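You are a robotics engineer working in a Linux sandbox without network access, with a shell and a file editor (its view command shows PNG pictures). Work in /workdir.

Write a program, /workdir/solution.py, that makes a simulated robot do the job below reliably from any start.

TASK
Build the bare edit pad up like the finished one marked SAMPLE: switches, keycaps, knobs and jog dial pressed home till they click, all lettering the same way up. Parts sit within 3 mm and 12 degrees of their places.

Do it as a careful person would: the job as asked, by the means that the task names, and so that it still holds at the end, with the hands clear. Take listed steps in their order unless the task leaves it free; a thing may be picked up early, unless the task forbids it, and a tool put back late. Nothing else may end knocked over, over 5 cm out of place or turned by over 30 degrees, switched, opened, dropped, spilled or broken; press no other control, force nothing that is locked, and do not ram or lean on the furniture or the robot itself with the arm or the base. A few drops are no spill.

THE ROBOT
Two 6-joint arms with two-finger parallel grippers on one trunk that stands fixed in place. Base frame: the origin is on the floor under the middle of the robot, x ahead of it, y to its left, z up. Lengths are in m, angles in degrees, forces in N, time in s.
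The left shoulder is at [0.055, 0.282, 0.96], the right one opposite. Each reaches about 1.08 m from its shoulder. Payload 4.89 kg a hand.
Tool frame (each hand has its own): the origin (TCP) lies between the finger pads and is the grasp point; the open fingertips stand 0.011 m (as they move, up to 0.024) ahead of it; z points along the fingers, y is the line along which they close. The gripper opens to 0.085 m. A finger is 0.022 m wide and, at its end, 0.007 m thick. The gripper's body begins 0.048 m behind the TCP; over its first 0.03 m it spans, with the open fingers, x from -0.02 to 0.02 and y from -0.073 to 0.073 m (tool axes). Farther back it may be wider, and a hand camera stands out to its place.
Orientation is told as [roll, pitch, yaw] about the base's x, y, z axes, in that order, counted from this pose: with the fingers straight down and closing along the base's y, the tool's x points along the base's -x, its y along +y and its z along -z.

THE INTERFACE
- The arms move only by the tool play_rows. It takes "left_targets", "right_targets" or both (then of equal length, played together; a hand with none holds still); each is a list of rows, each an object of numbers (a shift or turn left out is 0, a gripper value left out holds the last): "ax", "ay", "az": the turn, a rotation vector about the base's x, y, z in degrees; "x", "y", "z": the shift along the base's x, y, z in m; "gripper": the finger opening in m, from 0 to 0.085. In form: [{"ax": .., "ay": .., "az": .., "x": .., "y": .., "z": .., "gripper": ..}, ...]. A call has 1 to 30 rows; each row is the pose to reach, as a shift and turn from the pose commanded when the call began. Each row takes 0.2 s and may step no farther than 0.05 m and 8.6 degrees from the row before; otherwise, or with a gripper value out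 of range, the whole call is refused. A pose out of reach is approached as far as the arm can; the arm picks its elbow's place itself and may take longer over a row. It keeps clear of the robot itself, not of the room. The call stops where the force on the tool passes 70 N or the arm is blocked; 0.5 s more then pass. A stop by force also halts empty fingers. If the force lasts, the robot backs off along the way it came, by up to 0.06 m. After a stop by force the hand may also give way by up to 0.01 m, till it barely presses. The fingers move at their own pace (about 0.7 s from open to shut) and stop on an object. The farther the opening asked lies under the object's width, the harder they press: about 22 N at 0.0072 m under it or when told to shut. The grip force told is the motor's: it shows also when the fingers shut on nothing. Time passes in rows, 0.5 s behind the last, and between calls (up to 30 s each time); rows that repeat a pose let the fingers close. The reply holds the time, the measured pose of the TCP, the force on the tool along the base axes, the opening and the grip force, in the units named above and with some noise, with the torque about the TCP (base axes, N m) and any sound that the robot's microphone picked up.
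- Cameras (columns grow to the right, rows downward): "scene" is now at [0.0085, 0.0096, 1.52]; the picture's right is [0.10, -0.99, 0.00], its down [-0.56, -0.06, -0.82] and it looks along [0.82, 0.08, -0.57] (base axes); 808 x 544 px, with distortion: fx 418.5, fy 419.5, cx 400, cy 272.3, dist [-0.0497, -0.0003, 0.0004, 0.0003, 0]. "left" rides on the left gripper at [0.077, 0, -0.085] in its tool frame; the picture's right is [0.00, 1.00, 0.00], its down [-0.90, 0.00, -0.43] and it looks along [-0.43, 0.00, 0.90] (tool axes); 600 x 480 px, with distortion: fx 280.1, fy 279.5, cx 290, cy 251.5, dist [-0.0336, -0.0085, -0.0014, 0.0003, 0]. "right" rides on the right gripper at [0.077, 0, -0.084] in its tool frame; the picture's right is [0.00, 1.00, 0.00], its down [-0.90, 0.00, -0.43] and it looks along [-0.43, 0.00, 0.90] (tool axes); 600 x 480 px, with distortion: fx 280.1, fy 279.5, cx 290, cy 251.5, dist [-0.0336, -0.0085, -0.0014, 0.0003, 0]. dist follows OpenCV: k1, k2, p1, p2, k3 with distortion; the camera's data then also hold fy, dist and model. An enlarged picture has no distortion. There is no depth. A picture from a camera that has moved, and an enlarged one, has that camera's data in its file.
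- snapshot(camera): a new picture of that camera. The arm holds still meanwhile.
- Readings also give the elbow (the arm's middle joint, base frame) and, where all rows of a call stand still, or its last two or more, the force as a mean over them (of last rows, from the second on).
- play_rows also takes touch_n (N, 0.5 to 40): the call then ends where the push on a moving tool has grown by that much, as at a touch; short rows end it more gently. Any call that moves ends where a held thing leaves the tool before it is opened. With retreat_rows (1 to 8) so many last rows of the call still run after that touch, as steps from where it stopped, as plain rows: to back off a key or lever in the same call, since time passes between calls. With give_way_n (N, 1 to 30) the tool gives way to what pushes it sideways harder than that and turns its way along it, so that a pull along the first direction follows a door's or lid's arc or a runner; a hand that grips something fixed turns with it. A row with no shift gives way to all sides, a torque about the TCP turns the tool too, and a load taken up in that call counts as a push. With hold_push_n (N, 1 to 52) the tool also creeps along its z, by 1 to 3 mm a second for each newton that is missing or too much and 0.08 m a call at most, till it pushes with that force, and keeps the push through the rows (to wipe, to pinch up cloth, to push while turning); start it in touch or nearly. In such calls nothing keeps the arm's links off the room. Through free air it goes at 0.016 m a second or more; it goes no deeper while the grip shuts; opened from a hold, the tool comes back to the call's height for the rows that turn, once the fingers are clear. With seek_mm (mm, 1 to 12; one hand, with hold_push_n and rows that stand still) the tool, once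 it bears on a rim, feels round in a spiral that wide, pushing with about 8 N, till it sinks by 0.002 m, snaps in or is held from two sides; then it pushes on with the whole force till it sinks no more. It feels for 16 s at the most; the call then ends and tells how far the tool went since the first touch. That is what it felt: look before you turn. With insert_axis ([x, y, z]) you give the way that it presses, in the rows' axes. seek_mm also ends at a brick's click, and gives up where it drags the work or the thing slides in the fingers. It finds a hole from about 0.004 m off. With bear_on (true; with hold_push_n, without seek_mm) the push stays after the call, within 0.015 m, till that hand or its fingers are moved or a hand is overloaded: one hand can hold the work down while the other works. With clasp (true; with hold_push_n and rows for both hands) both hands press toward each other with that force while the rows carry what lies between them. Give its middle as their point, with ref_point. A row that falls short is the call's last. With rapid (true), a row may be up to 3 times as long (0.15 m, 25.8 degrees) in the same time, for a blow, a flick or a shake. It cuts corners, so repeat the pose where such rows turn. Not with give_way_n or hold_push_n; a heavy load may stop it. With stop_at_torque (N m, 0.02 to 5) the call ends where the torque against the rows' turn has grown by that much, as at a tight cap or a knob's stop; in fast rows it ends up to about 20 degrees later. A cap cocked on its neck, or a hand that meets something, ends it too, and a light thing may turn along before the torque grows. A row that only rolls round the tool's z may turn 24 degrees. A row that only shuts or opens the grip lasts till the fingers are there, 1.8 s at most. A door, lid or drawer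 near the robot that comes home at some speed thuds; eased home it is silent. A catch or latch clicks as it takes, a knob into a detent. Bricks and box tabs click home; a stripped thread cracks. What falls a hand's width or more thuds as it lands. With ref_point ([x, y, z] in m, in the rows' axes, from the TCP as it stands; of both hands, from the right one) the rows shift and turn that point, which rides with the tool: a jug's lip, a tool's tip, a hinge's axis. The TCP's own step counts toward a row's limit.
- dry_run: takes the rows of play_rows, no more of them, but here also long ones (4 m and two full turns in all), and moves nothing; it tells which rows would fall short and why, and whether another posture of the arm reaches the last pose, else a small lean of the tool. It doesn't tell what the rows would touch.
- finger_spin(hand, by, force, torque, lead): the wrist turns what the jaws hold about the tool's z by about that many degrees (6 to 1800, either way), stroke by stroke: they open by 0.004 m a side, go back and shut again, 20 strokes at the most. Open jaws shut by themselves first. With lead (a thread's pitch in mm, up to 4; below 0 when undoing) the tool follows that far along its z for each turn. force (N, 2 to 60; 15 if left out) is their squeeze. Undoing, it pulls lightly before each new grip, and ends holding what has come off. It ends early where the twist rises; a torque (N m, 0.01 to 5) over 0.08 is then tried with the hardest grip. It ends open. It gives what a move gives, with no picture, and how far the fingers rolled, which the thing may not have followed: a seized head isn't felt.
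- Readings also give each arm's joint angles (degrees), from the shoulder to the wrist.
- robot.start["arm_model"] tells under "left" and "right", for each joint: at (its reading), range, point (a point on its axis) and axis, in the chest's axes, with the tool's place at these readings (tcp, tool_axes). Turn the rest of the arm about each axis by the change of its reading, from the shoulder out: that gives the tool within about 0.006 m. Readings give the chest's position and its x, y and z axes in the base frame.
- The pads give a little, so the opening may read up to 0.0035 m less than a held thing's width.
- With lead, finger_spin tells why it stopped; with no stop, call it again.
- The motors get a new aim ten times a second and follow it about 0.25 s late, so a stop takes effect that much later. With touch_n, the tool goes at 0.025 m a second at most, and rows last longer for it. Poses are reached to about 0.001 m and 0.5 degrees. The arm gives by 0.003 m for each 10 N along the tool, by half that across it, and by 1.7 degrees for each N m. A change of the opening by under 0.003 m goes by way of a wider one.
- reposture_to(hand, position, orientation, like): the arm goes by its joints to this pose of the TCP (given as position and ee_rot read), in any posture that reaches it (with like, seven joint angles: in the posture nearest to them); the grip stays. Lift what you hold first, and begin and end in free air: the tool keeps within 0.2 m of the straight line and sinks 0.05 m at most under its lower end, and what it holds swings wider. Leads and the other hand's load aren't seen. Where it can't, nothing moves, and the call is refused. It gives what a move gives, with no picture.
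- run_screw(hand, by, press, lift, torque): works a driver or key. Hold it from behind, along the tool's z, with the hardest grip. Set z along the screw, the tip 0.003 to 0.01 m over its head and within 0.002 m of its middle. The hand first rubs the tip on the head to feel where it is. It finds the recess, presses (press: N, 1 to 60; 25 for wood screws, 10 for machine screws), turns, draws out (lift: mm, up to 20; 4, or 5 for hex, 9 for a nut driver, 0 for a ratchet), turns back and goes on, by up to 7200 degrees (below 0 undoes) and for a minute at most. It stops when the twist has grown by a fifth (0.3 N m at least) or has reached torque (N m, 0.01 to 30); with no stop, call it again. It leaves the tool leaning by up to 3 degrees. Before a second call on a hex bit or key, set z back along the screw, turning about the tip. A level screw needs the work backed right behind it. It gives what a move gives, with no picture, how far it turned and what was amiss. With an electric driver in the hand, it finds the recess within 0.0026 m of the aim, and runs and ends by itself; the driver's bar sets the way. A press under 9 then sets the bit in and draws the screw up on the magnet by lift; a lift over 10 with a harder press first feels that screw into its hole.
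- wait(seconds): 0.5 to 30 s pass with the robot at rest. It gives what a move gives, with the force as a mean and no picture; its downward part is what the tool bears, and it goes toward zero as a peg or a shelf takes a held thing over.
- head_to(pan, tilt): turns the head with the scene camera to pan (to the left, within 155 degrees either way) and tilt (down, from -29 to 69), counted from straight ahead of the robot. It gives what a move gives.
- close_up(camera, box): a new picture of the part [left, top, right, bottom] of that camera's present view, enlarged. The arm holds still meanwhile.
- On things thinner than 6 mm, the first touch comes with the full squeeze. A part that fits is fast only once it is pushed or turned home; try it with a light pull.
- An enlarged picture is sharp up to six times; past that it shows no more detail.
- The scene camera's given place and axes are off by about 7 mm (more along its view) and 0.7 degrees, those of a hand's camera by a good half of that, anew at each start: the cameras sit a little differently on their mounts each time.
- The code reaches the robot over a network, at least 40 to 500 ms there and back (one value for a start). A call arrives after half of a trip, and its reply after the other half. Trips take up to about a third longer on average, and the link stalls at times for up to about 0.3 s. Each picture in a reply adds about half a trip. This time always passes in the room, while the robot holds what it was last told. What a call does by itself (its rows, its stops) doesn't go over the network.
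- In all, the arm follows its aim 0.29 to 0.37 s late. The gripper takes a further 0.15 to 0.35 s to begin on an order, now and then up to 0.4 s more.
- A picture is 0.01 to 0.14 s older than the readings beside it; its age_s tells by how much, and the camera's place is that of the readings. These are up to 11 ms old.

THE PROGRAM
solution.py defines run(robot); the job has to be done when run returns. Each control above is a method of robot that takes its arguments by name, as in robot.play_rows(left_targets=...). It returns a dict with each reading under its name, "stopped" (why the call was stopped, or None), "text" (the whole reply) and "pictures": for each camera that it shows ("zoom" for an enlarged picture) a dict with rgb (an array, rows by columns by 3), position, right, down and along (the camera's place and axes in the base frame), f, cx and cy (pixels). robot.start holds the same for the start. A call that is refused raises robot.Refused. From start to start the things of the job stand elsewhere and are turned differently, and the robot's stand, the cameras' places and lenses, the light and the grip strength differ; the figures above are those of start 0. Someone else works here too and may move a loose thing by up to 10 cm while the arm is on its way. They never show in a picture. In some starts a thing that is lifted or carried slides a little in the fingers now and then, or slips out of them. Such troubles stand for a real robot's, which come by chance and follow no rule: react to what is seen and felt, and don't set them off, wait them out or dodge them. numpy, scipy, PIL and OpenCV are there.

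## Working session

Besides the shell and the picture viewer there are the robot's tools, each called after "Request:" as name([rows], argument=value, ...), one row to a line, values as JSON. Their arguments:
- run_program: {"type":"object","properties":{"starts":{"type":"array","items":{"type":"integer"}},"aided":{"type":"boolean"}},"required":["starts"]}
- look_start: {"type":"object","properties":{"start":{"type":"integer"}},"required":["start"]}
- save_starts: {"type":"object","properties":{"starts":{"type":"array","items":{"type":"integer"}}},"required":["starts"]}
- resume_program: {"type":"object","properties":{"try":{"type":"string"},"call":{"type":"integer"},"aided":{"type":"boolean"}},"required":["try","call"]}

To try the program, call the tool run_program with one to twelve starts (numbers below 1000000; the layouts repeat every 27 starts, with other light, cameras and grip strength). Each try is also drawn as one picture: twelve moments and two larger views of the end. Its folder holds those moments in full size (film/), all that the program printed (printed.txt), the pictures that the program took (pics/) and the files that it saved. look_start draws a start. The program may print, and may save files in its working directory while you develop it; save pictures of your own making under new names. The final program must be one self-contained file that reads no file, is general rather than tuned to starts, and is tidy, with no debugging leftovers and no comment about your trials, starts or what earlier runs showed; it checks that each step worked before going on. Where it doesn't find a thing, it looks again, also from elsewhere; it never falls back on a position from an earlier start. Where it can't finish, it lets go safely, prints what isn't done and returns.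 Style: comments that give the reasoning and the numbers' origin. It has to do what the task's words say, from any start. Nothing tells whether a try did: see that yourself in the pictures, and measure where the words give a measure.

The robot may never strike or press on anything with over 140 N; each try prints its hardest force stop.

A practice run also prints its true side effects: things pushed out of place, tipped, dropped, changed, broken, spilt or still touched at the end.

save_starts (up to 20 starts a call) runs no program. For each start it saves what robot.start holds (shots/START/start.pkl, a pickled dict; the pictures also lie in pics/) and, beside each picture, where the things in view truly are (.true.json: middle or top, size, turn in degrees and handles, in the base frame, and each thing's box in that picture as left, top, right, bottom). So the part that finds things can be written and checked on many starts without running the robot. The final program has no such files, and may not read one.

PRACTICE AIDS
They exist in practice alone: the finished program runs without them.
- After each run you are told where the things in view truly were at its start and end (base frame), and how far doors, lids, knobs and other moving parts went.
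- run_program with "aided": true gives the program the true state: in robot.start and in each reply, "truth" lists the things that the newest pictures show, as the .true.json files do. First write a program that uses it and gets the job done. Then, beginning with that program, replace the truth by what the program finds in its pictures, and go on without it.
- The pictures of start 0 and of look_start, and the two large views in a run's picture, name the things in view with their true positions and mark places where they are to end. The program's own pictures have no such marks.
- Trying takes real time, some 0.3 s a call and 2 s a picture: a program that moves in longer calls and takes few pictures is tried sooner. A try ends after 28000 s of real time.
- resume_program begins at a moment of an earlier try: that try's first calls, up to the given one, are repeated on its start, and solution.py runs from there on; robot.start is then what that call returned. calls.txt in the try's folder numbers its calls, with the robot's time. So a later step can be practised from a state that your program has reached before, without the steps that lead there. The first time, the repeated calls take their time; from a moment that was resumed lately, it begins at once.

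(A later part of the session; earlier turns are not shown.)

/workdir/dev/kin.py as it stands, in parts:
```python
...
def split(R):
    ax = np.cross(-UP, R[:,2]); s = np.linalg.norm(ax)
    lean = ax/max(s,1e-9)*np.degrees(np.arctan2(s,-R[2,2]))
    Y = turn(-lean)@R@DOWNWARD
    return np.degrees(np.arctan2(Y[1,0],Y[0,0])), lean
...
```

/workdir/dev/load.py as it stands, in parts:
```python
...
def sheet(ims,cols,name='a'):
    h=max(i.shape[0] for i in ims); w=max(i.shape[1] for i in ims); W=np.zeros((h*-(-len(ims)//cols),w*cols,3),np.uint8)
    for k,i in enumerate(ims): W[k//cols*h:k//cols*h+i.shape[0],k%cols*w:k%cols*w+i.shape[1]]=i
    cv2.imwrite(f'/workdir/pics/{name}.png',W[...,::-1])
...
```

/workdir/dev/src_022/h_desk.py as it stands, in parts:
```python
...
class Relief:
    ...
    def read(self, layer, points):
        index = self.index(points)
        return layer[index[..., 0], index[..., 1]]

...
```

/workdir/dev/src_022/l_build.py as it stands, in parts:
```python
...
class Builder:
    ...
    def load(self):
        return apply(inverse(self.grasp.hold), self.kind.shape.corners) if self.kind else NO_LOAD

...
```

```bash
cd /workdir && ls runs | tail -15 && ls runs/022_start121 runs/022_start121/film && ls runs/022_start121/pics | tail -5 && cat dev/debug.py && cat dev/load.py
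```

```text
020_start25
020_start26
021_start25
022_start121
022_start122
022_start123
022_start124
022_start125
022_start126
022_start127
022_start128
022_start129
022_start130
022_start131
022_start132
runs/022_start121:
calls.txt
film
film.png
log.txt
pics
printed.txt
solution.py
views.pkl

runs/022_start121/film:
00_0s.png
01_37s.png
02_69s.png
03_115s.png
04_188s.png
05_292s.png
06_406s.png
07_563s.png
08_700s.png
09_869s.png
10_1021s.png
11_1252s.png
937_zoom.png
940_zoom.json
940_zoom.png
943_zoom.json
943_zoom.png

# ==== DEVELOPMENT HOOKS ====
import pickle, time, traceback
np.set_printoptions(suppress=True, precision=1, linewidth=250, legacy='1.25')
class _D: n = 0; clock = 0; views = []; bench = None; truth = None; f = None
def _log(*a):
    if _D.f is None: _D.f = open('log.txt', 'a')
    print('%4d %5.0f' % (_D.n, _D.clock), *a, file=_D.f, flush=True)
class _Proxy:
    def __init__(s, r): s.r = r; s.start = r.start; s.Refused = r.Refused
    def __getattr__(s, name):
        def call(**kw):
            _D.n += 1
            reply = getattr(s.r, name)(**kw)
            _D.clock = reply.get('clock', _D.clock); _D.reply = reply
            if name == 'snapshot' and 'truth' in reply and kw['camera'] != 'scene':
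                t = reply['truth']; t = t if isinstance(t, list) else t['things']; _D.truth = _D.truth or set()
                for x in t:
                    if any(w in x['name'] for w in ('key switch', 'keycap', 'small pad', 'jog')):
                        key = (x['name'], *np.round(np.array(x['centre']) / .003))
                        if key not in _D.truth: _D.truth.add(key); _log('      truth', x['name'], np.array(x['centre']) / MM, x.get('yaw'), x.get('tilt'))
            heard = [l for l in reply['text'].splitlines() if 'heard' in l]
            if (reply['stopped'] and 'seek_mm' not in kw) or heard: _log('   !', name, (reply['stopped'] or '')[:70], heard)
            return reply
        return call
def _p(pose): return 'None' if pose is None else '%s yaw %.1f tilt %.1f' % (pose[:3, 3] / MM, heading(pose[:3, 0]), tilt_of(pose))
def _hook(owner, name, after):
    old = getattr(owner, name) if owner else globals()[name]
    def new(*a, **k):
        t = time.process_time(); r = old(*a, **k); _D.dt = time.process_time() - t
        after(r, *a, **k); return r
    setattr(owner, name, new) if owner else globals().__setitem__(name, new)
def _view(v, cam, picture):
    v.n = _D.n; arm = getattr(cam, 'arm', None); B = getattr(_D, 'builder', None)
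    _D.views.append(dict(n=_D.n, name=cam.name, pose=v.pose.copy(), wood=v.wood, focal=v.focal, centre=v.centre, dist=v.dist, tool=arm and arm.tool, gap=arm and arm.gap,
        hold=B and B.grasp and B.grasp.hold, kind=B and B.kind and B.kind.name, pad=_D.bench and _D.bench.pad, done=_D.bench and [s.done for s in _D.bench.seats]))
_hook(Camera, 'view_of', _view); _hook(HandCamera, 'view_of', _view)
_hook(Bench, '__init__', lambda r, s, *a: setattr(_D, 'bench', s))
_hook(Builder, '__init__', lambda r, s, *a: setattr(_D, 'builder', s))
_hook(None, 'solve_mount', lambda r, s, *a: _log('mount', len(s), r[0][:3, 3] / MM, turn_of(r[0][:3, :3]), _p(r[1]), 'miss %.2f' % (r[2] / MM)))
_hook(Bench, 'read_sample', lambda r, s: _log('sample', _p(s.sample), [x.kind.name[:3] for x in s.seats[8:16]]))
_hook(Bench, 'survey', lambda r, s: _log('survey'))
_old_identify = identify
def identify(views, wanted, kinds, place, *a):
    t = time.process_time(); r = _old_identify(views, wanted, kinds, place, *a); k = r[1]
    if k is None: _log('  id', wanted.name, [v.n for v in views], place / MM, '-> none q 0.00'); return r
    _log('  id', wanted.name, [v.n for v in views], place / MM, '->', k.name, 'q %.2f' % r[0], _p(r[2]), 'cpu %.1f' % (time.process_time() - t),
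         *(['%.2f' % np.mean([lettering_match(v, k, spun(r[2], a)) for v in views]) for a in range(0, 360, 90)] if k.lettering is not None else []))
    return r
_hook(Bench, 'examine', lambda r, s, kind, place: r[1] is None and _log('  nothing', kind.name, place / MM))
def _grasp(g, s, pose, *a):
    t = pose @ g.hold; w = s.kind.width; d = isinstance(g, Drag)
    _log('  grasp', s.kind.name, g.arm.side, 'DRAG %s' % (g.way / MM) if d else 'cost %.1f ' % g.cost + ('seat' if g.lying is None else 'DESK tilt %.0f' % tilt_of(g.lying)), 'slant %.0f' % angle_between(t[:3, 2], -UP), 'lean %.0f' % angle_between(g.hold[:3, 2], -UP), 'tip', apply(g.hold, UP * fingertip(w)) / MM, 'stretch %.3f roll %.0f' % g.arm.posture(t), 'clash %.1f' % clash(g.arm, s.relief, t, 0 if d else w + OPENING), 'cpu %.1f' % _D.dt)
_hook(GraspPlanner, 'choose', _grasp)
_old_settle = Arm.settle
def _settle(s, goal, *a, **k):
    e0 = (s.tool - goal)[:3, 3] / MM; n = _D.n; r = _old_settle(s, goal, *a, **k)
    _log('    settle', e0, '->', (s.tool - goal)[:3, 3] / MM, _D.n - n, 'rot', turn_of(s.tool[:3, :3] @ goal[:3, :3].T)); _D.goal = goal; return r
Arm.settle = _settle
_hook(Builder, 'pick', lambda r, s, kind, *a: _log('  picked', kind.name, 'gap %.1f' % (s.arm.gap / MM)))
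_hook(Builder, 'press', lambda r, s: _log('  press', s.kind.name, r, 'end', (s.arm.tool - shifted(_D.goal, -UP * (s.kind.stroke + 3 * MM)))[:3, 3] / MM, (_D.reply['stopped'] or '')[28:75]))
_hook(Builder, 'push_home', lambda r, s, seat: _log('  push_home', seat.kind.name, r))
_hook(None, 'judged', lambda r, v, *a, **k: setattr(_D, 'j', (r, v[0].n)))
_hook(Builder, 'is_home', lambda r, s, seat, **k: _log('  home', seat.kind.name, r, _D.j[1], 'q %.2f' % _D.j[0][0], _p(inverse(s.bench.pad @ pose_of(seat.foot)) @ _D.j[0][2])))
_old_follow = Bench.follow_pad
def _follow(s, view, *a, **k):
    old = s.pad; t = time.process_time(); r = _old_follow(s, view, *a, **k)
    _log('    pad', view.n, r, '%.2f' % agreement(view, pad_shape(s.seats), s.pad), 'moved', (s.pad - old)[:3, 3] / MM, '%.2f' % wrap(heading(s.pad[:3, 0]) - heading(old[:3, 0])), 'cpu %.1f' % (time.process_time() - t)); return r
Bench.follow_pad = _follow
_old_hold = Builder.check_hold
def _held(s, view):
    old = s.grasp.hold
    try: _old_hold(s, view)
    finally: _log('    held', s.kind.name, view.n, *['%.2f' % agreement(view, s.kind.shape, s.arm.tool @ inverse(h)) for h in (old, s.grasp.hold)], (inverse(s.grasp.hold) - inverse(old))[:3, 3] / MM, 'gap %.1f' % (s.arm.gap / MM))
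Builder.check_hold = _held
_hook(Builder, 'set_down', lambda r, s, *a: _log('  set down', r / MM))
_hook(Builder, 'fill', lambda r, s, seat, *a: _log('SEAT', s.bench.seats.index(seat), seat.kind.name, seat.done))
_hook(Mishap, '__init__', lambda r, s, *a: _log('MISHAP', *a))
_old_play = Arm.play
def _play(s, poses, gap=None, **o):
    B = getattr(_D, 'builder', None)
    if 'truth' in s.robot.start and B and B.kind and len(poses) > 3 and not o and gap is None and norm((poses[0] - poses[-1])[:3, 3]) > .02:
        if not hasattr(_D, 'rng'): _D.rng = np.random.default_rng(int(1e4 * sum(s.robot.start['left_position']))); _D.drops = 0
        if _D.rng.random() < DROP_RATE.get(B.kind.name, DROP_RATE['cap']) and _D.drops < 6:
            _D.drops += 1; k = int(_D.rng.integers(0, len(poses) + 2))
            if k: _old_play(s, poses[:k])
            _old_play(s, (poses + poses[-1:] * 6)[k:k + 4], B.kind.width + .008); r = _old_play(s, [s.aim] * 2, 0)
            _log('FORCED DROP', B.kind.name, B.held[:3, 3] / MM); return {**r, 'stopped': 'left the tool'}
    return _old_play(s, poses, gap, **o)
Arm.play = _play
DROP_RATE = {'switch': .14, 'cap': .14, 'knob': .3, 'jog dial': .4}
def print(*a, **k):
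    if 'file' in k or 'trying again' not in str(a[0]): __import__('builtins').print(*a, **k)
_run = run
def run(robot):
    t = time.time()
    try: _run(_Proxy(robot))
    except Exception: _log(traceback.format_exc()); print(traceback.format_exc()[-600:])
    b = _D.bench
    _log('END pad', _p(b.pad), 'real %.0f cpu %.0f' % (time.time() - t, time.process_time()))
    pickle.dump(dict(views=_D.views, letters=[(s.kind.name, s.kind.lettering) for s in b.seats[8:16]], sample=b.sample, desk=b.desk and b.desk.height), open('views.pkl', 'wb'))
import glob,pickle,time,sys,os
for _f in sorted(glob.glob('/workdir/src/*.py')): exec(compile(open(_f).read(),_f,'exec'))
np.set_printoptions(suppress=True,precision=2,linewidth=200,legacy='1.25')
def draw(v,shape,pose,k=1.0,crop=None):
    im=cv2.resize(v.rgb,None,fx=k,fy=k,interpolation=cv2.INTER_CUBIC)
    if pose is not None:
        for u in edge_pixels(v,shape,pose)[1]: cv2.circle(im,tuple(((u+.5)*k-.5).round().clip(-9999,9999).astype(int)),1,(0,255,0),-1)
    if crop: im=cv2.getRectSubPix(im,crop,tuple(map(float,(v.project(apply(pose,shape.middle))*k).round())))
    return im
def sheet(ims,cols,name='a'):
    h=max(i.shape[0] for i in ims); w=max(i.shape[1] for i in ims); W=np.zeros((h*-(-len(ims)//cols),w*cols,3),np.uint8)
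    for k,i in enumerate(ims): W[k//cols*h:k//cols*h+i.shape[0],k%cols*w:k%cols*w+i.shape[1]]=i
    cv2.imwrite(f'/workdir/pics/{name}.png',W[...,::-1])
def old_views(f):
    CAL=pickle.load(open('dev/cal.pkl','rb')); L=pickle.load(open(f,'rb')); pad=CAL[f,'pad']@pose_of(-X*.5*MM); V={}
    for side,tag in (('scene','sz'),('left','wide'),('right','wide')):
        vs=[View(l['pic'],CAL.get((f,side),np.eye(4))) for l in L if l['tag']==tag and l['side']==side]
        if side=='scene':
            p=find_sockets(vs[1])[0]; a=apply(p,SOCKETS.mean(0))-vs[1].eye; b=apply(pad,SOCKETS.mean(0))-vs[1].eye
            for v in vs: v.pose[:3,:3]=turn(np.degrees(np.cross(unit(a),unit(b))))@v.pose[:3,:3]
        else:
            for v in vs: v.unhidden[295:,:200]=0; v.unhidden[295:,385:]=0; v.unhidden[430:]=0
        w=wood_shade(vs[side=='scene'],pad)
        for v in vs: v.wood=w
        V[side]=vs
    return V,pad,L
import re,functools
@functools.lru_cache(None)
def runinfo(run):
    d=pickle.load(open(glob.glob(f'/workdir/runs/{run}')[0]+'/views.pkl','rb')); d['by']={v['n']:v for v in d['views']}
    for v,f in zip(d['views'],sorted(glob.glob(f'/workdir/runs/{run}/pics/*.png'),key=lambda f:int(f.split('/')[-1].split('_')[0]))[3:]): v['file']=f
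    return d
def getview(run,n):
    i=runinfo(run)['by'][n]; f=i['file']; P=i['pose']
    pic=dict(rgb=cv2.imread(f)[...,::-1],position=P[:3,3],right=P[:3,0],down=P[:3,1],along=P[:3,2],f=i['focal'][0],fy=i['focal'][1],cx=i['centre'][0],cy=i['centre'][1],dist=i['dist'])
    v=View(pic,np.eye(4),i['wood'],[] if i['tool'] is None else [apply(i['tool'],c) for c in hand_screens(i['gap'])]); v.i=i; v.n=n; return v
def kind_of(run,name):
    return {'switch':SWITCH,'knob':KNOB,'jog dial':DIAL}.get(name) or keycap(name.split()[0],dict(runinfo(run)['letters'])[name])
def cases(pattern):
    for f in sorted(glob.glob(f'/workdir/runs/{pattern}/log.txt')):
        run=f.split('/')[-2]
        for m in re.finditer(r'locate (.*?) \[(\d+), (\d+)\] ([-\d.]+) \[(.*?)\]',open(f).read()):
            yield run,m[1],(int(m[2]),int(m[3])),float(m[4]),np.array(m[5].split(),float)*MM
def crop(v,p,w=.045,size=200,label=''):
    k=size/(w*v.scale_at(p)); u=v.project(p)
    im=cv2.warpAffine(v.rgb,np.array([[k,0,size/2-k*u[0]],[0,k,size/2-k*u[1]]]),(size,size),flags=cv2.INTER_AREA)
    cv2.putText(im,label,(2,12),0,.42,(0,255,255),1,cv2.LINE_AA); return im
def seats_at(run,v):
    seats=seats_for([kind_of(run,k) for k,_ in runinfo(run)['letters']])
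    for s,d in zip(seats,v.i['done']): s.done=d
    return seats
def logtext(run): return open(glob.glob(f'/workdir/runs/{run}/log.txt')[0]).read()
def places(pattern):
    for f in sorted(glob.glob(f'/workdir/runs/{pattern}/log.txt')):
        run=f.split('/')[-2]
        for m in re.finditer(r'PLACE (.*?) \[(\d+), (\d+)\] \[(.*?)\]',open(f).read()):
            yield run,m[1],(int(m[2]),int(m[3])),np.array(m[4].split(),float)*MM
def all_kinds(run): return [SWITCH]+[kind_of(run,k) for k,_ in runinfo(run)['letters']]+[KNOB,DIAL]
def pmap(f,items):
    import multiprocessing as mp
    cv2.setNumThreads(0)
    with mp.Pool(2) as p: return p.map(f,list(items),1)

def replay(run,upto):
    """desk map as it was after call `upto`"""
    R=runinfo(run); L=logtext(run); sv=[int(m[1]) for m in re.finditer(r'^ *(\d+) +\d+ survey',L,re.M) if int(m[1])<=upto][-1]
    desk=Desk(R['by'][sv]['pad'],R['sample'])
    for n in range(sv-3,sv+1): desk.add(getview(run,n),R['by'][n]['pad'])
    desk.find_edge(); yield sv,desk
    for i in R['views']:
        if sv<i['n']<=upto and i['name']!='scene' and np.any(i['dist']):
            v=getview(run,i['n'])
            if i['kind']: v.hide(apply(i['tool']@inverse(i['hold']),kind_of(run,i['kind']).shape.corners))
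            desk.add(v,i['pad']); yield i['n'],desk
def deskpic(desk,label='',k=2):
    im=cv2.applyColorMap(np.uint8(np.sqrt(desk.limits/.15)*255),cv2.COLORMAP_TURBO)[::-1,::-1,::-1].copy(); im[(desk.inland<0)[::-1,::-1]]//=2
    im=cv2.resize(im,None,fx=k,fy=k,interpolation=cv2.INTER_NEAREST); cv2.putText(im,label,(2,14),0,.5,(255,255,255),1); return im
class _R:
    start=pickle.load(open('/workdir/shots/0/start.pkl','rb'))
def bench_at(run,n):
    b=Bench(_R()); R=runinfo(run); v=getview(run,n); b.pad=v.i['pad']; b.sample=R['sample']; b.seats=seats_at(run,v)
    for _,b.desk in replay(run,n): pass
    sv=[int(m[1]) for m in re.finditer(r'^ *(\d+) +\d+ survey',logtext(run),re.M)][1]
    if run<'017': b.sample=([p for p in (fit_sample(getview(run,k)) for k in range(sv-4,sv+1)) if p is not None]+[b.sample])[0]
    for a in b.arms: a.aim=a.tool=v.i['tool'] if a.side==v.i['name'] else a.parking
    b.arm=[a for a in b.arms if a.side==v.i['name']][0]
    return b
def found_at(run,n,b):
    m=re.search(r'id (.*?) \[(\d+), %d\] \[(.*?)\]'%n,logtext(run)); k=[s.kind for s in b.seats if s.kind.name==m[1]][0]
    return k,b.recognise([getview(run,int(m[2])),getview(run,n)],k,np.array(m[3].split(),float)*MM)[1]
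def reliefpic(rel,at,tool=None,gap=0,half=100,k=2,label=''):
    im=cv2.applyColorMap(np.uint8(np.sqrt(rel.heights.clip(0,.15)/.15)*255),cv2.COLORMAP_TURBO)[...,::-1]; c=rel.index(at)
    im=np.pad(im,((half,half),(half,half),(0,0)))[c[0]:c[0]+2*half,c[1]:c[1]+2*half]; im=cv2.resize(im,None,fx=k,fy=k,interpolation=cv2.INTER_NEAREST)
    if tool is not None:
        for pts,w in zip(hand_points(gap),(0,10)):
            p=apply(tool,pts)
            for q,d in zip((rel.index(p)-c+half)*k,rel.depths(p,w)): cv2.circle(im,(int(q[1]),int(q[0])),1+(w>0),(255,0,255) if d>0 else (255,255,255),-1)
    im=im[::-1,::-1].copy(); cv2.putText(im,label,(2,14),0,.5,(255,255,255),1); return im
def _p(pose): return 'None' if pose is None else '%s yaw %.1f tilt %.1f' % ((pose[:3, 3] / MM).round(1), heading(pose[:3, 0]), tilt_of(pose))
```

```bash
cd /workdir && wc -l src/*.py && cat src/k_job.py src/l_build.py
```

```text
   100 src/a_geometry.py
   105 src/b_shapes.py
    97 src/bb_kit.py
   128 src/c_view.py
   124 src/d_fit.py
   104 src/e_pad.py
   107 src/f_sample.py
   142 src/g_parts.py
   141 src/h_desk.py
   226 src/i_arm.py
   284 src/j_plan.py
   316 src/k_job.py
   309 src/l_build.py
  2183 total
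# ----------------------------------------------------------------------------
# Knowing where things are
# ----------------------------------------------------------------------------

NO_LOAD = np.zeros((0, 3))


class Bench:
    """The arms, and what is known of the desk, the pad and the sample."""
    LOOK = 0.19  # from the camera to what it examines: the fingers then clear the pad

    def __init__(self, robot):
        self.robot = robot
        self.head = Camera(robot, "scene")
        self.arms = [Arm(robot, side) for side in ("left", "right")]
        for arm in self.arms:
            arm.camera = HandCamera(robot, arm)
        self.arm = None  # the one that is out over the desk
        self.pad = self.sample = self.desk = None
        self.seats = seats_for([])
        self.calibrated = False

    def get_bearings(self):
        for arm in self.arms:
            arm.move(arm.parking)
        head_sighting = self.find_pad_and_sample()
        self.survey()
        seen_from_head = self.socket_middle()
        nearer, farther = sorted(self.arms, key=lambda arm: norm(seen_from_head - arm.base))
        self.calibrate(nearer, height_known=False)
        if norm((self.socket_middle() - seen_from_head)[:2]) < 35 * MM:  # or it was moved meanwhile
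            self.head.mount_error = solve_mount([head_sighting], self.pad, [0.01] * 4)[0]
        # The farther arm can't vary its lean enough to tell the height by itself.
        self.calibrate(farther, height_known=True)
        self.calibrated = True
        self.survey()

    def socket_middle(self):
        return apply(self.pad, SOCKETS.mean(0))

    def head_close_ups(self):
        """Close-ups of the room that the arms reach, from the middle outward."""
        below_shoulders = self.arms[0].base[2] - 0.17
        for pan in (0, 35, -35):
            self.robot.head_to(pan=pan, tilt=41)
            self.head.snapshot()
            for x, y in itertools.product((0.85, 0.6, 1.1), (0.12, -0.12, 0.36, -0.36)):
                yield self.head.close_up(turn(UP * pan) @ [x, y, below_shoulders], 0.44)

    def find_pad_and_sample(self):
        """Gives the head's view of the sockets, to calibrate it later."""
        for view in self.head_close_ups():
            found = find_sockets(view)
            if found:
                view = self.head.close_up(apply(found[0], SOCKETS.mean(0)), 0.34)
                found = find_sockets(view)
            if found:
                _, (self.pad, sockets) = best_of(
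                    (search([view], BARE, [reading[0]], 2 * MM, 2 * MM)[0][0], reading)
                    for reading in (found, half_turned(*found)))
                self.head.wood = wood_shade(view, self.pad)
                self.read_sample()
                return view, sockets
        raise Mishap("the bare pad is nowhere to be seen")

    def read_sample(self):
        for view in self.head_close_ups():
            for rough in sample_poses(view)[:1]:
                sample = fit_sample(self.head.close_up(apply(rough, SOCKETS.mean(0)), 0.34))
                if sample is None:
                    continue
                view = self.head.close_up(sample[:3, 3], 0.25)
                self.sample = refine([view], FINISHED, sample, (X, Y, UP), (X, Y, UP))
                keycaps = read_keycaps(view, self.sample)
                if len({kind.name for kind in keycaps}) == len(keycaps):
                    self.seats = seats_for(keycaps)
                    return
        raise Mishap("the sample can't be read")

    def calibrate(self, arm, height_known):
        """Finds how the hand's camera sits on its mount, which is off by more than
        the parts allow, from views of the sockets with the hand turned four ways."""
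        for attempt in range(4):
            sightings = []
            for distance, wish in ((0.3, (0, 0)), (0.2, (-100, 0)), (0.2, (0, 30)),
                                   (0.2, (100, 0))):
                self.look_at(self.socket_middle(), distance + 0.02 * attempt, arm, wish=wish)
                for width in (0.15, 0.36):
                    view = arm.camera.close_up(self.socket_middle(), width)
                    found = find_sockets(view)
                    if found:
                        _, (self.pad, sockets) = best_of(
                            (reading[0][:3, 0] @ self.pad[:3, 0], reading)
                            for reading in (found, half_turned(*found)))
                        if height_known:
                            self.pad[2, 3] = self.desk.height + PAD_HEIGHT
                        self.desk.set_height(self.pad)
                        sightings.append((view, sockets))
                        break
            if len(sightings) >= (4 if attempt < 2 else 3):
                spread = [100, 100, 0.01 if height_known else 100, 100]
                mount_error, pad, miss = solve_mount(sightings, self.pad, spread)
                # A larger miss means that the pad was moved between the views.
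                if miss < 0.5 * MM:
                    arm.camera.mount_error, self.pad = mount_error, pad
                    arm.camera.wood = wood_shade(arm.camera.snapshot(), pad)
                    self.desk.set_height(pad)
                    return
        raise Mishap("the %s camera can't be calibrated" % arm.side)

    def survey(self):
        """Maps the desk anew from the head."""
        self.use(None)
        self.robot.head_to(pan=float(heading(self.pad[:3, 3])), tilt=41)
        self.head.snapshot()
        if self.calibrated:
            self.follow_pad(self.head.close_up(self.pad[:3, 3], 0.5), swing=45)
            sample = fit_sample(self.head.close_up(apply(self.sample, SOCKETS.mean(0)), 0.4))
            self.sample = self.sample if sample is None else sample
        self.desk = Desk(self.pad, self.sample)
        for y in (-0.45, -0.15, 0.15, 0.45):
            self.desk.add(self.head.close_up(self.pad[:3, 3] + [-0.02, y, 0], 0.55), self.pad)
        self.desk.find_edge()

    def relief(self, left_out=()):
        known = [(pad_shape(self.seats), self.pad), (STAND + FINISHED, self.sample)]
        return Relief(self.desk, known, left_out)

    def use(self, arm):
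        """Only one arm works at a time; the other one waits beside the trunk."""
        if self.arm not in (arm, None):
            self.travel(self.arm.parking)
        self.arm = arm

    def travel(self, goal, gap=None, load=NO_LOAD):
        """Takes the working arm to a pose, as high as the hand and its `load` (points
        in the tool's frame) must go to pass 15 mm over all that is on the way."""
        arm = self.arm
        way = [arm.aim] + arm.way_between(arm.aim, goal)
        halfway = [(a + b) / 2 for a, b in zip(way, way[1:])]
        hand, relief, lifts = np.vstack([*hand_points(arm.gap), load]), self.relief(), []
        for pose in way[1:-1] + halfway:
            points = np.vstack([apply(pose, hand), arm.wrist_points(pose)])
            lifts.append((relief.depths(points, widening=10).max() + 15 * MM, pose))
        height = max([pose[2, 3] + lift for lift, pose in lifts if lift > 0], default=0)
        corners = [arm.aim]
        for pose in [arm.drawn_in(shifted(p, UP * max(height - p[2, 3], 0))) for p in way] + [goal]:
            if not np.allclose(pose, corners[-1], atol=1e-5):
                corners.append(pose)
        pace = 0.45 if len(load) else 1  # a part that is dropped at speed skids far
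        rows = [row for a, b in zip(corners, corners[1:]) for row in arm.way_between(a, b, pace)]
        reply = arm.play(rows or [goal], gap)
        if reply["stopped"] or not np.allclose(arm.aim, goal, atol=1e-4):
            raise Mishap("the arm didn't arrive: %s" % reply["stopped"])

    def look_at(self, point, distance=LOOK, arm=None, **wishes):
        """Brings a hand's camera over a point; the working arm's, if it can go there."""
        relief, options = self.relief(), []
        for each in [arm] if arm else self.arms:
            cost, pose = viewpoint(each, relief, point, distance, **wishes)
            options.append((cost + (each is not self.arm), (each, pose)))
        arm, pose = feasible(*min(options, key=lambda pair: pair[0]))
        self.use(arm)
        self.travel(pose, gap=0.06)
        return arm.camera

    def follow_pad(self, view, reach=0.11, swing=0, needed=0.56):
        """Fits the pad anew, since presses nudge it and someone may have moved it. Tells
        whether the picture shows it within `reach`, and turned by `swing` at the most."""
        shape = pad_shape(self.seats)
        yaws = range(-swing, swing + 1, 3)
        rough = search([view], shape, [spun(self.pad, yaw) for yaw in yaws], reach, 1.7 * MM)
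        near = [spun(best_of(rough)[1], yaw) for yaw in np.arange(-3.2, 3.3, 0.8)]
        starts = self.pad, best_of(search([view], shape, near, 5 * MM, 1 * MM))[1]
        poses = [refine([view], shape, start, reach=1.5 * MM) for start in starts]
        score, pose = best_of((agreement(view, shape, pose), pose) for pose in poses)
        if score > needed:
            self.pad = pose
        return score > needed

    def seek_pad(self, load=NO_LOAD):
        """Looks for the pad from where the hand is. That view may show little of it, so
        if it seems to have moved, or doesn't show, others follow from higher up."""
        eyes, before = [], self.pad
        for distance in (None, 0.3, 0.3, 0.36):
            if distance:
                plan = viewpoint(self.arm, self.relief(), self.pad[:3, 3], distance, eyes)
                self.travel(feasible(*plan), load=load)
            view = self.arm.camera.snapshot()
            view.hide(apply(self.arm.tool, load))
            found = self.follow_pad(view, needed=0.59) or self.follow_pad(view, swing=45)
            if found and (distance or norm((self.pad - before)[:3, 3]) < 6 * MM):
                self.desk.add(view, self.pad)
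                return
            eyes.append(view.eye)
        raise Mishap("the pad is out of sight")

    def seat_at(self, kind, pose):
        """The seat into which a part at this pose has sunk, or None."""
        place = (inverse(self.pad) @ pose)[:3, 3]
        for seat in self.seats:
            if (seat.kind is kind and tilt_of(pose) < UPRIGHT
                    and norm((place - seat.foot)[:2]) < 3 * MM
                    and place[2] < kind.home + 0.7 * kind.stroke):
                return seat
        return None

    def fitted(self, kind):
        """The poses of the parts of a kind that are home."""
        return [self.pad @ pose_of(seat.foot)
                for seat in self.seats if seat.done and seat.kind is kind]

    def candidates(self, kind, passed, hints):
        """The likely places of a loose part, best first, without those `passed`."""
        seats = apply(self.pad, [seat.place for seat in self.seats])
        passed = passed + [home[:3, 3] for home in self.fitted(kind)]
        places = []
        for score, place in self.desk.likely_places(kind, self.pad):
            ground = place - UP * Desk.PART_MIDDLE
            if (top_of(STAND, self.sample, ground) > 60 * MM
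                    or any(norm((place - other)[:2]) < 14 * MM for other in passed)):
                continue
            if norm((seats - place)[:, :2]).min() < 10 * MM:
                score *= 0.4  # more likely a piece of the pad
            distance = norm(place - hints[-1]) if hints else 0.15 * norm(place - self.pad[:3, 3])
            places.append((score * np.exp(-distance / 0.4), place))
        return [place for _, place in sorted(places, key=lambda pair: -pair[0])]

    def has_room(self, kind, pose):
        """Whether a loose part can lie there: not sunk in the desk or the pad, nor in
        the place of a fitted part or of one of the sample's."""
        middle = apply(pose, kind.shape.middle)
        return (apply(pose, kind.shape.corners)[:, 2].min() > self.desk.height - 1.5 * MM
                and middle[2] > self.ground_at(middle)
                and all(norm(apply(pad, seat.middle) - middle) > min(0.6 * seat.kind.width, 12 * MM)
                        for pad in (self.pad, self.sample) for seat in self.seats
                        if seat.done or pad is self.sample))

    def ground_at(self, place):
        return self.desk.height + top_of(CASE, self.pad, np.r_[place[:2], self.desk.height])

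    def look_closely(self, kind, place, **wishes):
        camera = self.look_at(place, **wishes)
        self.desk.add(camera.snapshot(), self.pad)
        view = camera.close_up(place, 0.07 + 1.6 * kind.width)
        for home in self.fitted(kind):
            view.hide(apply(home, kind.shape.corners))
        return view

    def examine(self, kind, guess):
        """Looks at a place from two sides; gives (quality, pose) of a loose part of
        this kind there."""
        views, heights = [], self.desk.height + kind.shape.middle[2] + np.arange(0, 46, 3) * MM
        place = guess = np.r_[guess[:2], self.ground_at(guess) + kind.shape.middle[2]]
        for _ in range(2):
            views.append(self.look_closely(kind, place, other_eyes=[view.eye for view in views],
                                           arm=self.arm if views else None))
            score, place = locate(views, kind, place, heights if views[1:] else [place[2]])
            if score < 0.12:
                return 0, None
        quality, pose = self.recognise(views, kind, place)
        if pose is None and self.ground_at(guess) > self.desk.height:
            # On the dark pad, the colours may have led to a shadow beside the part.
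            quality, pose = self.recognise(views, kind, guess + UP * kind.stroke / 2)
        if pose is None:
            return 0, None
        middle = apply(pose, kind.shape.middle)
        if middle[2] > self.desk.height + PAD_HEIGHT:
            self.seek_pad()  # so high up, it may be a fitted part on a pad that has been moved
        if kind.bore and abs(tilt_of(pose) - 90) < 25:
            pose = right_way_round(self.look_closely(kind, middle, along=pose[:3, 2]), kind, pose)
        if kind.bore and tilt_of(pose) > UPRIGHT:
            pose = spun(pose, heading(pose[2, :2]))  # so that the fingers can close on a level line
        return (quality, pose) if self.has_room(kind, pose) else (0, None)

    def recognise(self, views, kind, place):
        """Nothing but parts gets onto the pad, so a weaker fit will do there."""
        ground = self.ground_at(place)
        quality, seen, pose = identify(views, kind, {seat.kind for seat in self.seats}, place,
                                       ground, self.has_room)
        quality += 0.05 * (ground > self.desk.height)
        return (quality, pose) if seen is kind and quality > FAIR_FIT else (0, None)
< truncated lines 297-318 >
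....candidates(kind, passed, hints)
                if not places or fits[-1][0] > SURE_FIT:
                    break
                if count >= len(hints):
                    passed.append(places[0])
                with suppress(Mishap):
                    fits.append(self.examine(kind, places[0]))
            _, pose = best_of(fits)
            if pose is not None:
                return pose
        return None


# ----------------------------------------------------------------------------
# Building up the pad
# ----------------------------------------------------------------------------

class Builder:
    FEEL = 5         # N; a touch that ends a move toward the desk or the pad
    DRAG = 3         # N; enough for the fingertips to keep their hold on a part's top
    PRESS = 12       # N; the parts click at 5 to 8, and round ones slide in the fingers from 15
    HOME = 1.3 * MM  # a part that hasn't clicked rests 2.3 mm or more over its home

    def __init__(self, bench):
        self.bench = bench
        self.kind = self.grasp = None  # what the working hand holds, and how
        self.failures = []             # poses of the tool at which no part came up

    @property
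    def arm(self):
        return self.bench.arm

    @property
    def held(self):
        return self.arm.tool @ inverse(self.grasp.hold)

    @property
    def load(self):
        return apply(inverse(self.grasp.hold), self.kind.shape.corners) if self.kind else NO_LOAD

    def build(self):
        """Goes round the seats till all are filled or two rounds have brought nothing.
        A part that was hemmed in may be free once its neighbours have been fitted."""
        seats, filled = self.bench.seats, [0]
        while filled[-1] < len(seats) and (len(filled) < 3 or filled[-1] > max(filled[:-2])):
            for seat in seats:
                if not seat.done and (seat.under is None or seat.under.done):
                    self.fill(seat, [apply(self.bench.pad, seat.place)] if filled[1:] else [])
            with suppress(Mishap):
                self.review()
            filled.append(sum(seat.done for seat in seats))

    def review(self):
        """Looks at every part on top once more: a finger may have dislodged it since."""
        bench = self.bench
        covered = [seat.under for seat in bench.seats if seat.done]
        bench.look_at(bench.pad[:3, 3])
        bench.seek_pad()
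        for seat in bench.seats:
            if seat.done and seat not in covered:
                bench.look_at(apply(bench.pad, seat.foot))
                seat.done = self.is_home(seat, clicked=True)

    def fill(self, seat, hints):
        """Gets a part into its seat. `hints` are places to look for it first."""
        bench, kind = self.bench, seat.kind
        patience, presses = len(self.failures) + 5, 0
        for _ in range(10):
            # Each press in vain nudges the pad, so only a few are tried.
            if seat.done or len(self.failures) >= patience or presses >= 3:
                return
            pose = bench.find(kind, hints)
            if pose is None:
                return
            hints = [apply(pose, kind.shape.middle)]
            try:
                # Out of a seat comes nothing but a keycap that sits the wrong way round.
                there = bench.seat_at(kind, pose)
                if there:
                    there.done = self.is_home(there, clicked=False)
                    if there.done or kind.lettering is None:
                        continue
                spots = bench.desk.free_spots(kind, bench.pad[:3, 3] - 0.1 * X)
                planner = GraspPlanner(bench.arms, bench.relief([(kind.shape, pose)]), kind,
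                                       spots, self.failures)
                plan = planner.choose(pose, seat_poses(bench.pad, seat))
                if isinstance(plan, Drag):
                    self.drag(kind, pose, plan)
                    hints.insert(0, hints[0] + plan.way)
                    continue
                self.pick(kind, pose, plan)
                if plan.lying is None:
                    hints = [apply(bench.pad, seat.place)]  # a stray part may block the seat
                    goal = self.line_up(seat)
                    presses += 1
                    seat.done = self.insert(seat, goal)
                else:
                    hints = [self.set_down(spots @ plan.lying)]
            except Mishap as mishap:
                print("%s: %s; trying again" % (kind.name, mishap))
                hints += self.let_go()

    def hover(self, goal, gap=None):
        """Brings the hand over a pose; by feel from where its body might touch something."""
        over = shifted(goal, UP * HOVER)
        body_points = apply(over, hand_points(self.arm.gap)[1])
        lift = max(self.bench.relief().depths(body_points, widening=10).max(), 0)
        self.bench.travel(self.arm.drawn_in(shifted(over, UP * lift)), gap, self.load)
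        if lift:
            self.descend(over)

    def approach(self, kind, pose, plan, gap):
        """Brings the hand over a part and makes sure that it is still there; gives the
        tool's pose at the part. That counts as a failure until it has worked."""
        arm, shape = plan.arm, kind.shape
        self.bench.use(arm)
        self.failures.append(pose @ plan.hold)
        self.hover(pose @ plan.hold, gap)
        view = arm.camera.close_up(apply(pose, shape.middle), 0.04 + kind.width)
        if view.shows(edge_pixels(view, shape, pose)[1]).mean() > 0.5:
            pose = refine([view], shape, pose, reach=1.5 * MM)
            if agreement(view, shape, pose) < 0.45:
                raise Mishap("it is no longer where it was")
        return pose @ plan.hold

    def descend(self, goal):
        """Comes down by feel. Friction alone leaves the arm up to 4 mm short."""
        touched = self.arm.move(goal, touch_n=self.FEEL)["stopped"]
        if (self.arm.tool - goal)[2, 3] > (2 if touched else 7) * MM:
            raise Mishap("the hand was stopped on its way down")
        self.arm.settle(goal)

    def bear_on(self, goal, start, force):
        """Lowers the fingertips from `start` above a pose till they push with the force;
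        gives their height over it. The arm gives by up to 0.7 mm for each newton."""
        heights = np.arange(start - 2 * MM, -(3 + 0.7 * force) * MM, -2 * MM)
        self.arm.play([shifted(goal, UP * height) for height in heights], touch_n=force)
        return (self.arm.tool - goal)[2, 3]

    def drag(self, kind, pose, plan):
        arm, goal = plan.arm, self.approach(kind, pose, plan, 0)
        self.descend(shifted(goal, UP * 6 * MM))
        if self.bear_on(goal, 6 * MM, self.DRAG) > 3 * MM:
            raise Mishap("the fingertips don't reach it")
        shares = np.linspace(-0.15, 1, 24).clip(0)
        arm.push([shifted(arm.aim, plan.way * share) for share in shares], self.DRAG)
        arm.rise(HOVER)

    def pick(self, kind, pose, grasp):
        arm, goal = grasp.arm, self.approach(kind, pose, grasp, kind.width + OPENING)
        height = np.ptp(apply(pose, kind.shape.corners)[:, 2])
        self.descend(shifted(goal, UP * min(height, HOVER)))
        self.descend(goal)
        arm.set_gap(0)
        # The fingers centre the part between them; across them it stays where it was.
        miss = (inverse(goal) @ arm.tool)[:3, 3]
        self.kind, self.grasp = kind, replace(grasp, hold=grasp.hold @ pose_of(miss * [1, 0, 1]))
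        if not self.grips():
            self.release()
            raise Mishap("the fingers didn't close on its sides")
        arm.rise(HOVER)
        if not self.grips():
            raise Mishap("it slipped as it was lifted")
        self.failures.pop()

    def grips(self):
        """The pads give, so the opening may read 3.5 mm less than the part is wide."""
        return -3.5 * MM < self.arm.gap - self.kind.width < 2 * MM

    def check_hold(self, view):
        """Takes a small shift of the part in the fingers into account. One picture
        can't tell a shift across the fingers from one along them, so after a larger
        one the part has to be gripped anew."""
        if not self.grips():
            raise Mishap("it has slipped")
        shape = self.kind.shape
        starts = self.held, search([view], shape, [self.held], 9 * MM, 0.7 * MM)[0][1]
        score, pose = best_of((agreement(view, shape, pose), pose) for pose in
                              (refine([view], shape, start, turns=()) for start in starts))
        if score > agreement(view, shape, self.held) + 0.15:
            if norm((pose - self.held)[:3, 3]) > 2 * MM:
                raise Mishap("it has slid in the fingers")
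            self.grasp.hold = inverse(pose) @ self.arm.tool

    def placing_pose(self, targets):
        return feasible(*best_target(self.kind, self.grasp, self.bench.relief(), targets,
                                     self.arm.aim))

    def hover_over_pad(self, plan):
        """Brings the hand over the pose that `plan` gives, and plans again if the pad
        has moved meanwhile. Gives that pose in the pad's frame."""
        bench = self.bench
        for _ in range(3):
            goal = plan()
            on_pad = inverse(bench.pad) @ goal
            self.hover(goal)
            bench.seek_pad(self.load)
            if np.allclose(bench.pad @ on_pad, goal, atol=[0.05, 0.05, 0.05, 3 * MM]):
                return on_pad
        raise Mishap("the pad doesn't stay in its place")

    def come_close(self, goal, kind):
        """Lowers the hand till the part would be just clear of its socket or shaft."""
        self.descend(shifted(goal, UP * (kind.stroke + 3 * MM)))

    def line_up(self, seat):
        """Brings the held part just over its seat; gives the tool's pose with the part home."""
        bench, arm, kind = self.bench, self.arm, seat.kind
        on_pad = self.hover_over_pad(lambda: self.placing_pose(seat_poses(bench.pad, seat)))
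        self.come_close(bench.pad @ on_pad, kind)
        part_on_pad = on_pad @ inverse(self.grasp.hold)
        # Part and pad in one picture: what error the camera still has cancels out.
        view = arm.camera.close_up(apply(bench.pad, seat.foot) + 25 * MM * arm.tool[:3, 0], 0.13)
        self.check_hold(view)
        view.hide(apply(arm.tool, self.load))
        if not bench.follow_pad(view, reach=3 * MM, needed=0.5):
            raise Mishap("the pad has moved")
        goal = bench.pad @ part_on_pad @ self.grasp.hold
        self.come_close(goal, kind)
        return goal

    def insert(self, seat, goal):
        """Presses the held part into its seat; tells whether it is home."""
        clicked = self.press()
        level = abs((self.arm.tool - goal)[2, 3]) < self.HOME
        if not (clicked or level or self.is_stuck()):
            raise Mishap("it doesn't catch in its seat")
        self.release()
        return self.is_home(seat, clicked=clicked and level)

    def press(self):
        """Feels the held part into its seat and presses it; tells whether it clicked."""
        return "snap" in self.arm.push([self.arm.aim] * 10, self.PRESS, seek_mm=4)["text"]

    def is_stuck(self):
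        """A light pull, too short to lift the pad by more than a hair."""
        arm, start = self.arm, self.arm.aim
        reply = arm.play([shifted(start, UP * 3 * MM)] * 4)
        stuck = reply[arm.side + "_force"][2] < -2.5
        if stuck:
            arm.move(start)
        return stuck

    def is_home(self, seat, clicked):
        """A part that clicked and shows in its place is home. The microphone can miss a
        click, and a picture can be unclear: then the fingertips decide."""
        kind, home = seat.kind, self.bench.pad @ pose_of(seat.foot)
        view = self.arm.camera.close_up(apply(home, kind.shape.middle), 0.04 + kind.width)
        _, start = search([view], kind.shape, [home], 3 * MM, 0.7 * MM)[0]
        quality, _, pose = best_of(judged([view], kind, refine([view], kind.shape, each))
                                   for each in (home, start))
        if quality < POOR_FIT:
            return False
        if quality > FAIR_FIT:
            if kind.lettering is not None and angle_between(pose[:3, 0], home[:3, 0]) > 45:
                return False
            if clicked and norm((pose - home)[:3, 3]) < 2.5 * MM:
                return True
        return self.push_home(seat)

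    def push_home(self, seat):
        """Presses on the part with the shut fingertips; tells whether its top is then
        as high as it should be."""
        bench, arm, kind = self.bench, self.arm, seat.kind
        top = seat.foot + 2 * kind.shape.middle
        arm.set_gap(0)
        on_pad = self.hover_over_pad(
            lambda: feasible(*pressing_pose(arm, bench.relief(), apply(bench.pad, top))))
        goal = bench.pad @ on_pad
        self.come_close(goal, kind)
        height = self.bear_on(goal, kind.stroke + 3 * MM, self.PRESS)
        arm.rise(HOVER)
        return abs(height) < self.HOME

    def set_down(self, targets):
        """Gives the place where the part now lies."""
        goal = self.placing_pose(targets)
        self.hover(goal)
        self.arm.move(shifted(goal, -UP * MM), touch_n=self.FEEL)
        return self.release()

    def release(self):
        """Opens the fingers just enough and lifts them off; gives the part's place."""
        place = apply(self.held, self.kind.shape.middle)
        self.arm.set_gap(min(max(self.kind.width, self.arm.gap) + OPENING, 0.085))
        self.kind = self.grasp = None
        self.arm.rise(HOVER)
        return place

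    def let_go(self):
        """After a mishap: gets the hand clear, and puts what it still holds on the desk.
        Gives the places where that part is likely to be."""
        arm, kind = self.arm, self.kind
        if arm:
            arm.rise(HOVER)
        if not kind:
            return []
        self.grasp.outlook = 0.0
        spots = self.bench.desk.free_spots(kind, self.held[:3, 3])
        for _ in range(2):
            if arm.gap > 4 * MM and len(spots):
                with suppress(Mishap):
                    return [self.set_down(spots @ kind.shape.resting(self.held[:3, :3]))]
        if arm.gap > 4 * MM:  # no free spot can be reached: down onto what lies beneath
            arm.move(shifted(arm.aim, UP * (self.bench.desk.height - self.held[2, 3])),
                     touch_n=self.FEEL)
        return [self.release()]


def run(robot):
    bench = Bench(robot)
    builder = Builder(bench)
    try:
        bench.get_bearings()
        builder.build()
    except (Mishap, robot.Refused) as trouble:
        print("Stopped:", trouble)
    with suppress(Mishap):
        builder.let_go()
        bench.use(None)
    missing = [seat.kind.name for seat in bench.seats if not seat.done]
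    print("Not done: " + ", ".join(missing) if missing else "The pad is built up.")
```

```bash
cd /workdir && cat > dev/tend.py <<'EOF'
exec(open('/workdir/dev/load.py').read())
# last wide picture of the finished pad in each run
ims=[]
for d in sorted(glob.glob(f'/workdir/runs/{sys.argv[1]}*')):
    fs=sorted(glob.glob(d+'/pics/*.png'),key=lambda f:int(f.split('/')[-1].split('_')[0]))
    f=[f for f in fs if f.endswith(('left.png','right.png'))][-1]
    im=cv2.imread(f)[...,::-1].copy()
    cv2.putText(im,d.split('/')[-1]+' '+f.split('/')[-1],(5,20),0,.6,(0,255,255),2)
    ims.append(im)
sheet(ims,3)
EOF
export OMP_NUM_THREADS=1; python dev/tend.py 022; sed -n 295,316p src/k_job.py
```

```text
        anew, from the head and then also from the hands."""
        hints = sorted(hints, key=lambda place: self.ground_at(place) == self.desk.height)
        for thoroughness in range(3):
            if thoroughness:
                self.survey()
            if thoroughness == 2:
                self.sweep()
            passed, fits = [], [(0, None)]
            for count in range(6 + 4 * thoroughness):
                places = hints[count:] or self.candidates(kind, passed, hints)
                if not places or fits[-1][0] > SURE_FIT:
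                    break
                if count >= len(hints):
                    passed.append(places[0])
                with suppress(Mishap):
                    fits.append(self.examine(kind, places[0]))
            _, pose = best_of(fits)
            if pose is not None:
                return pose
        return None
```

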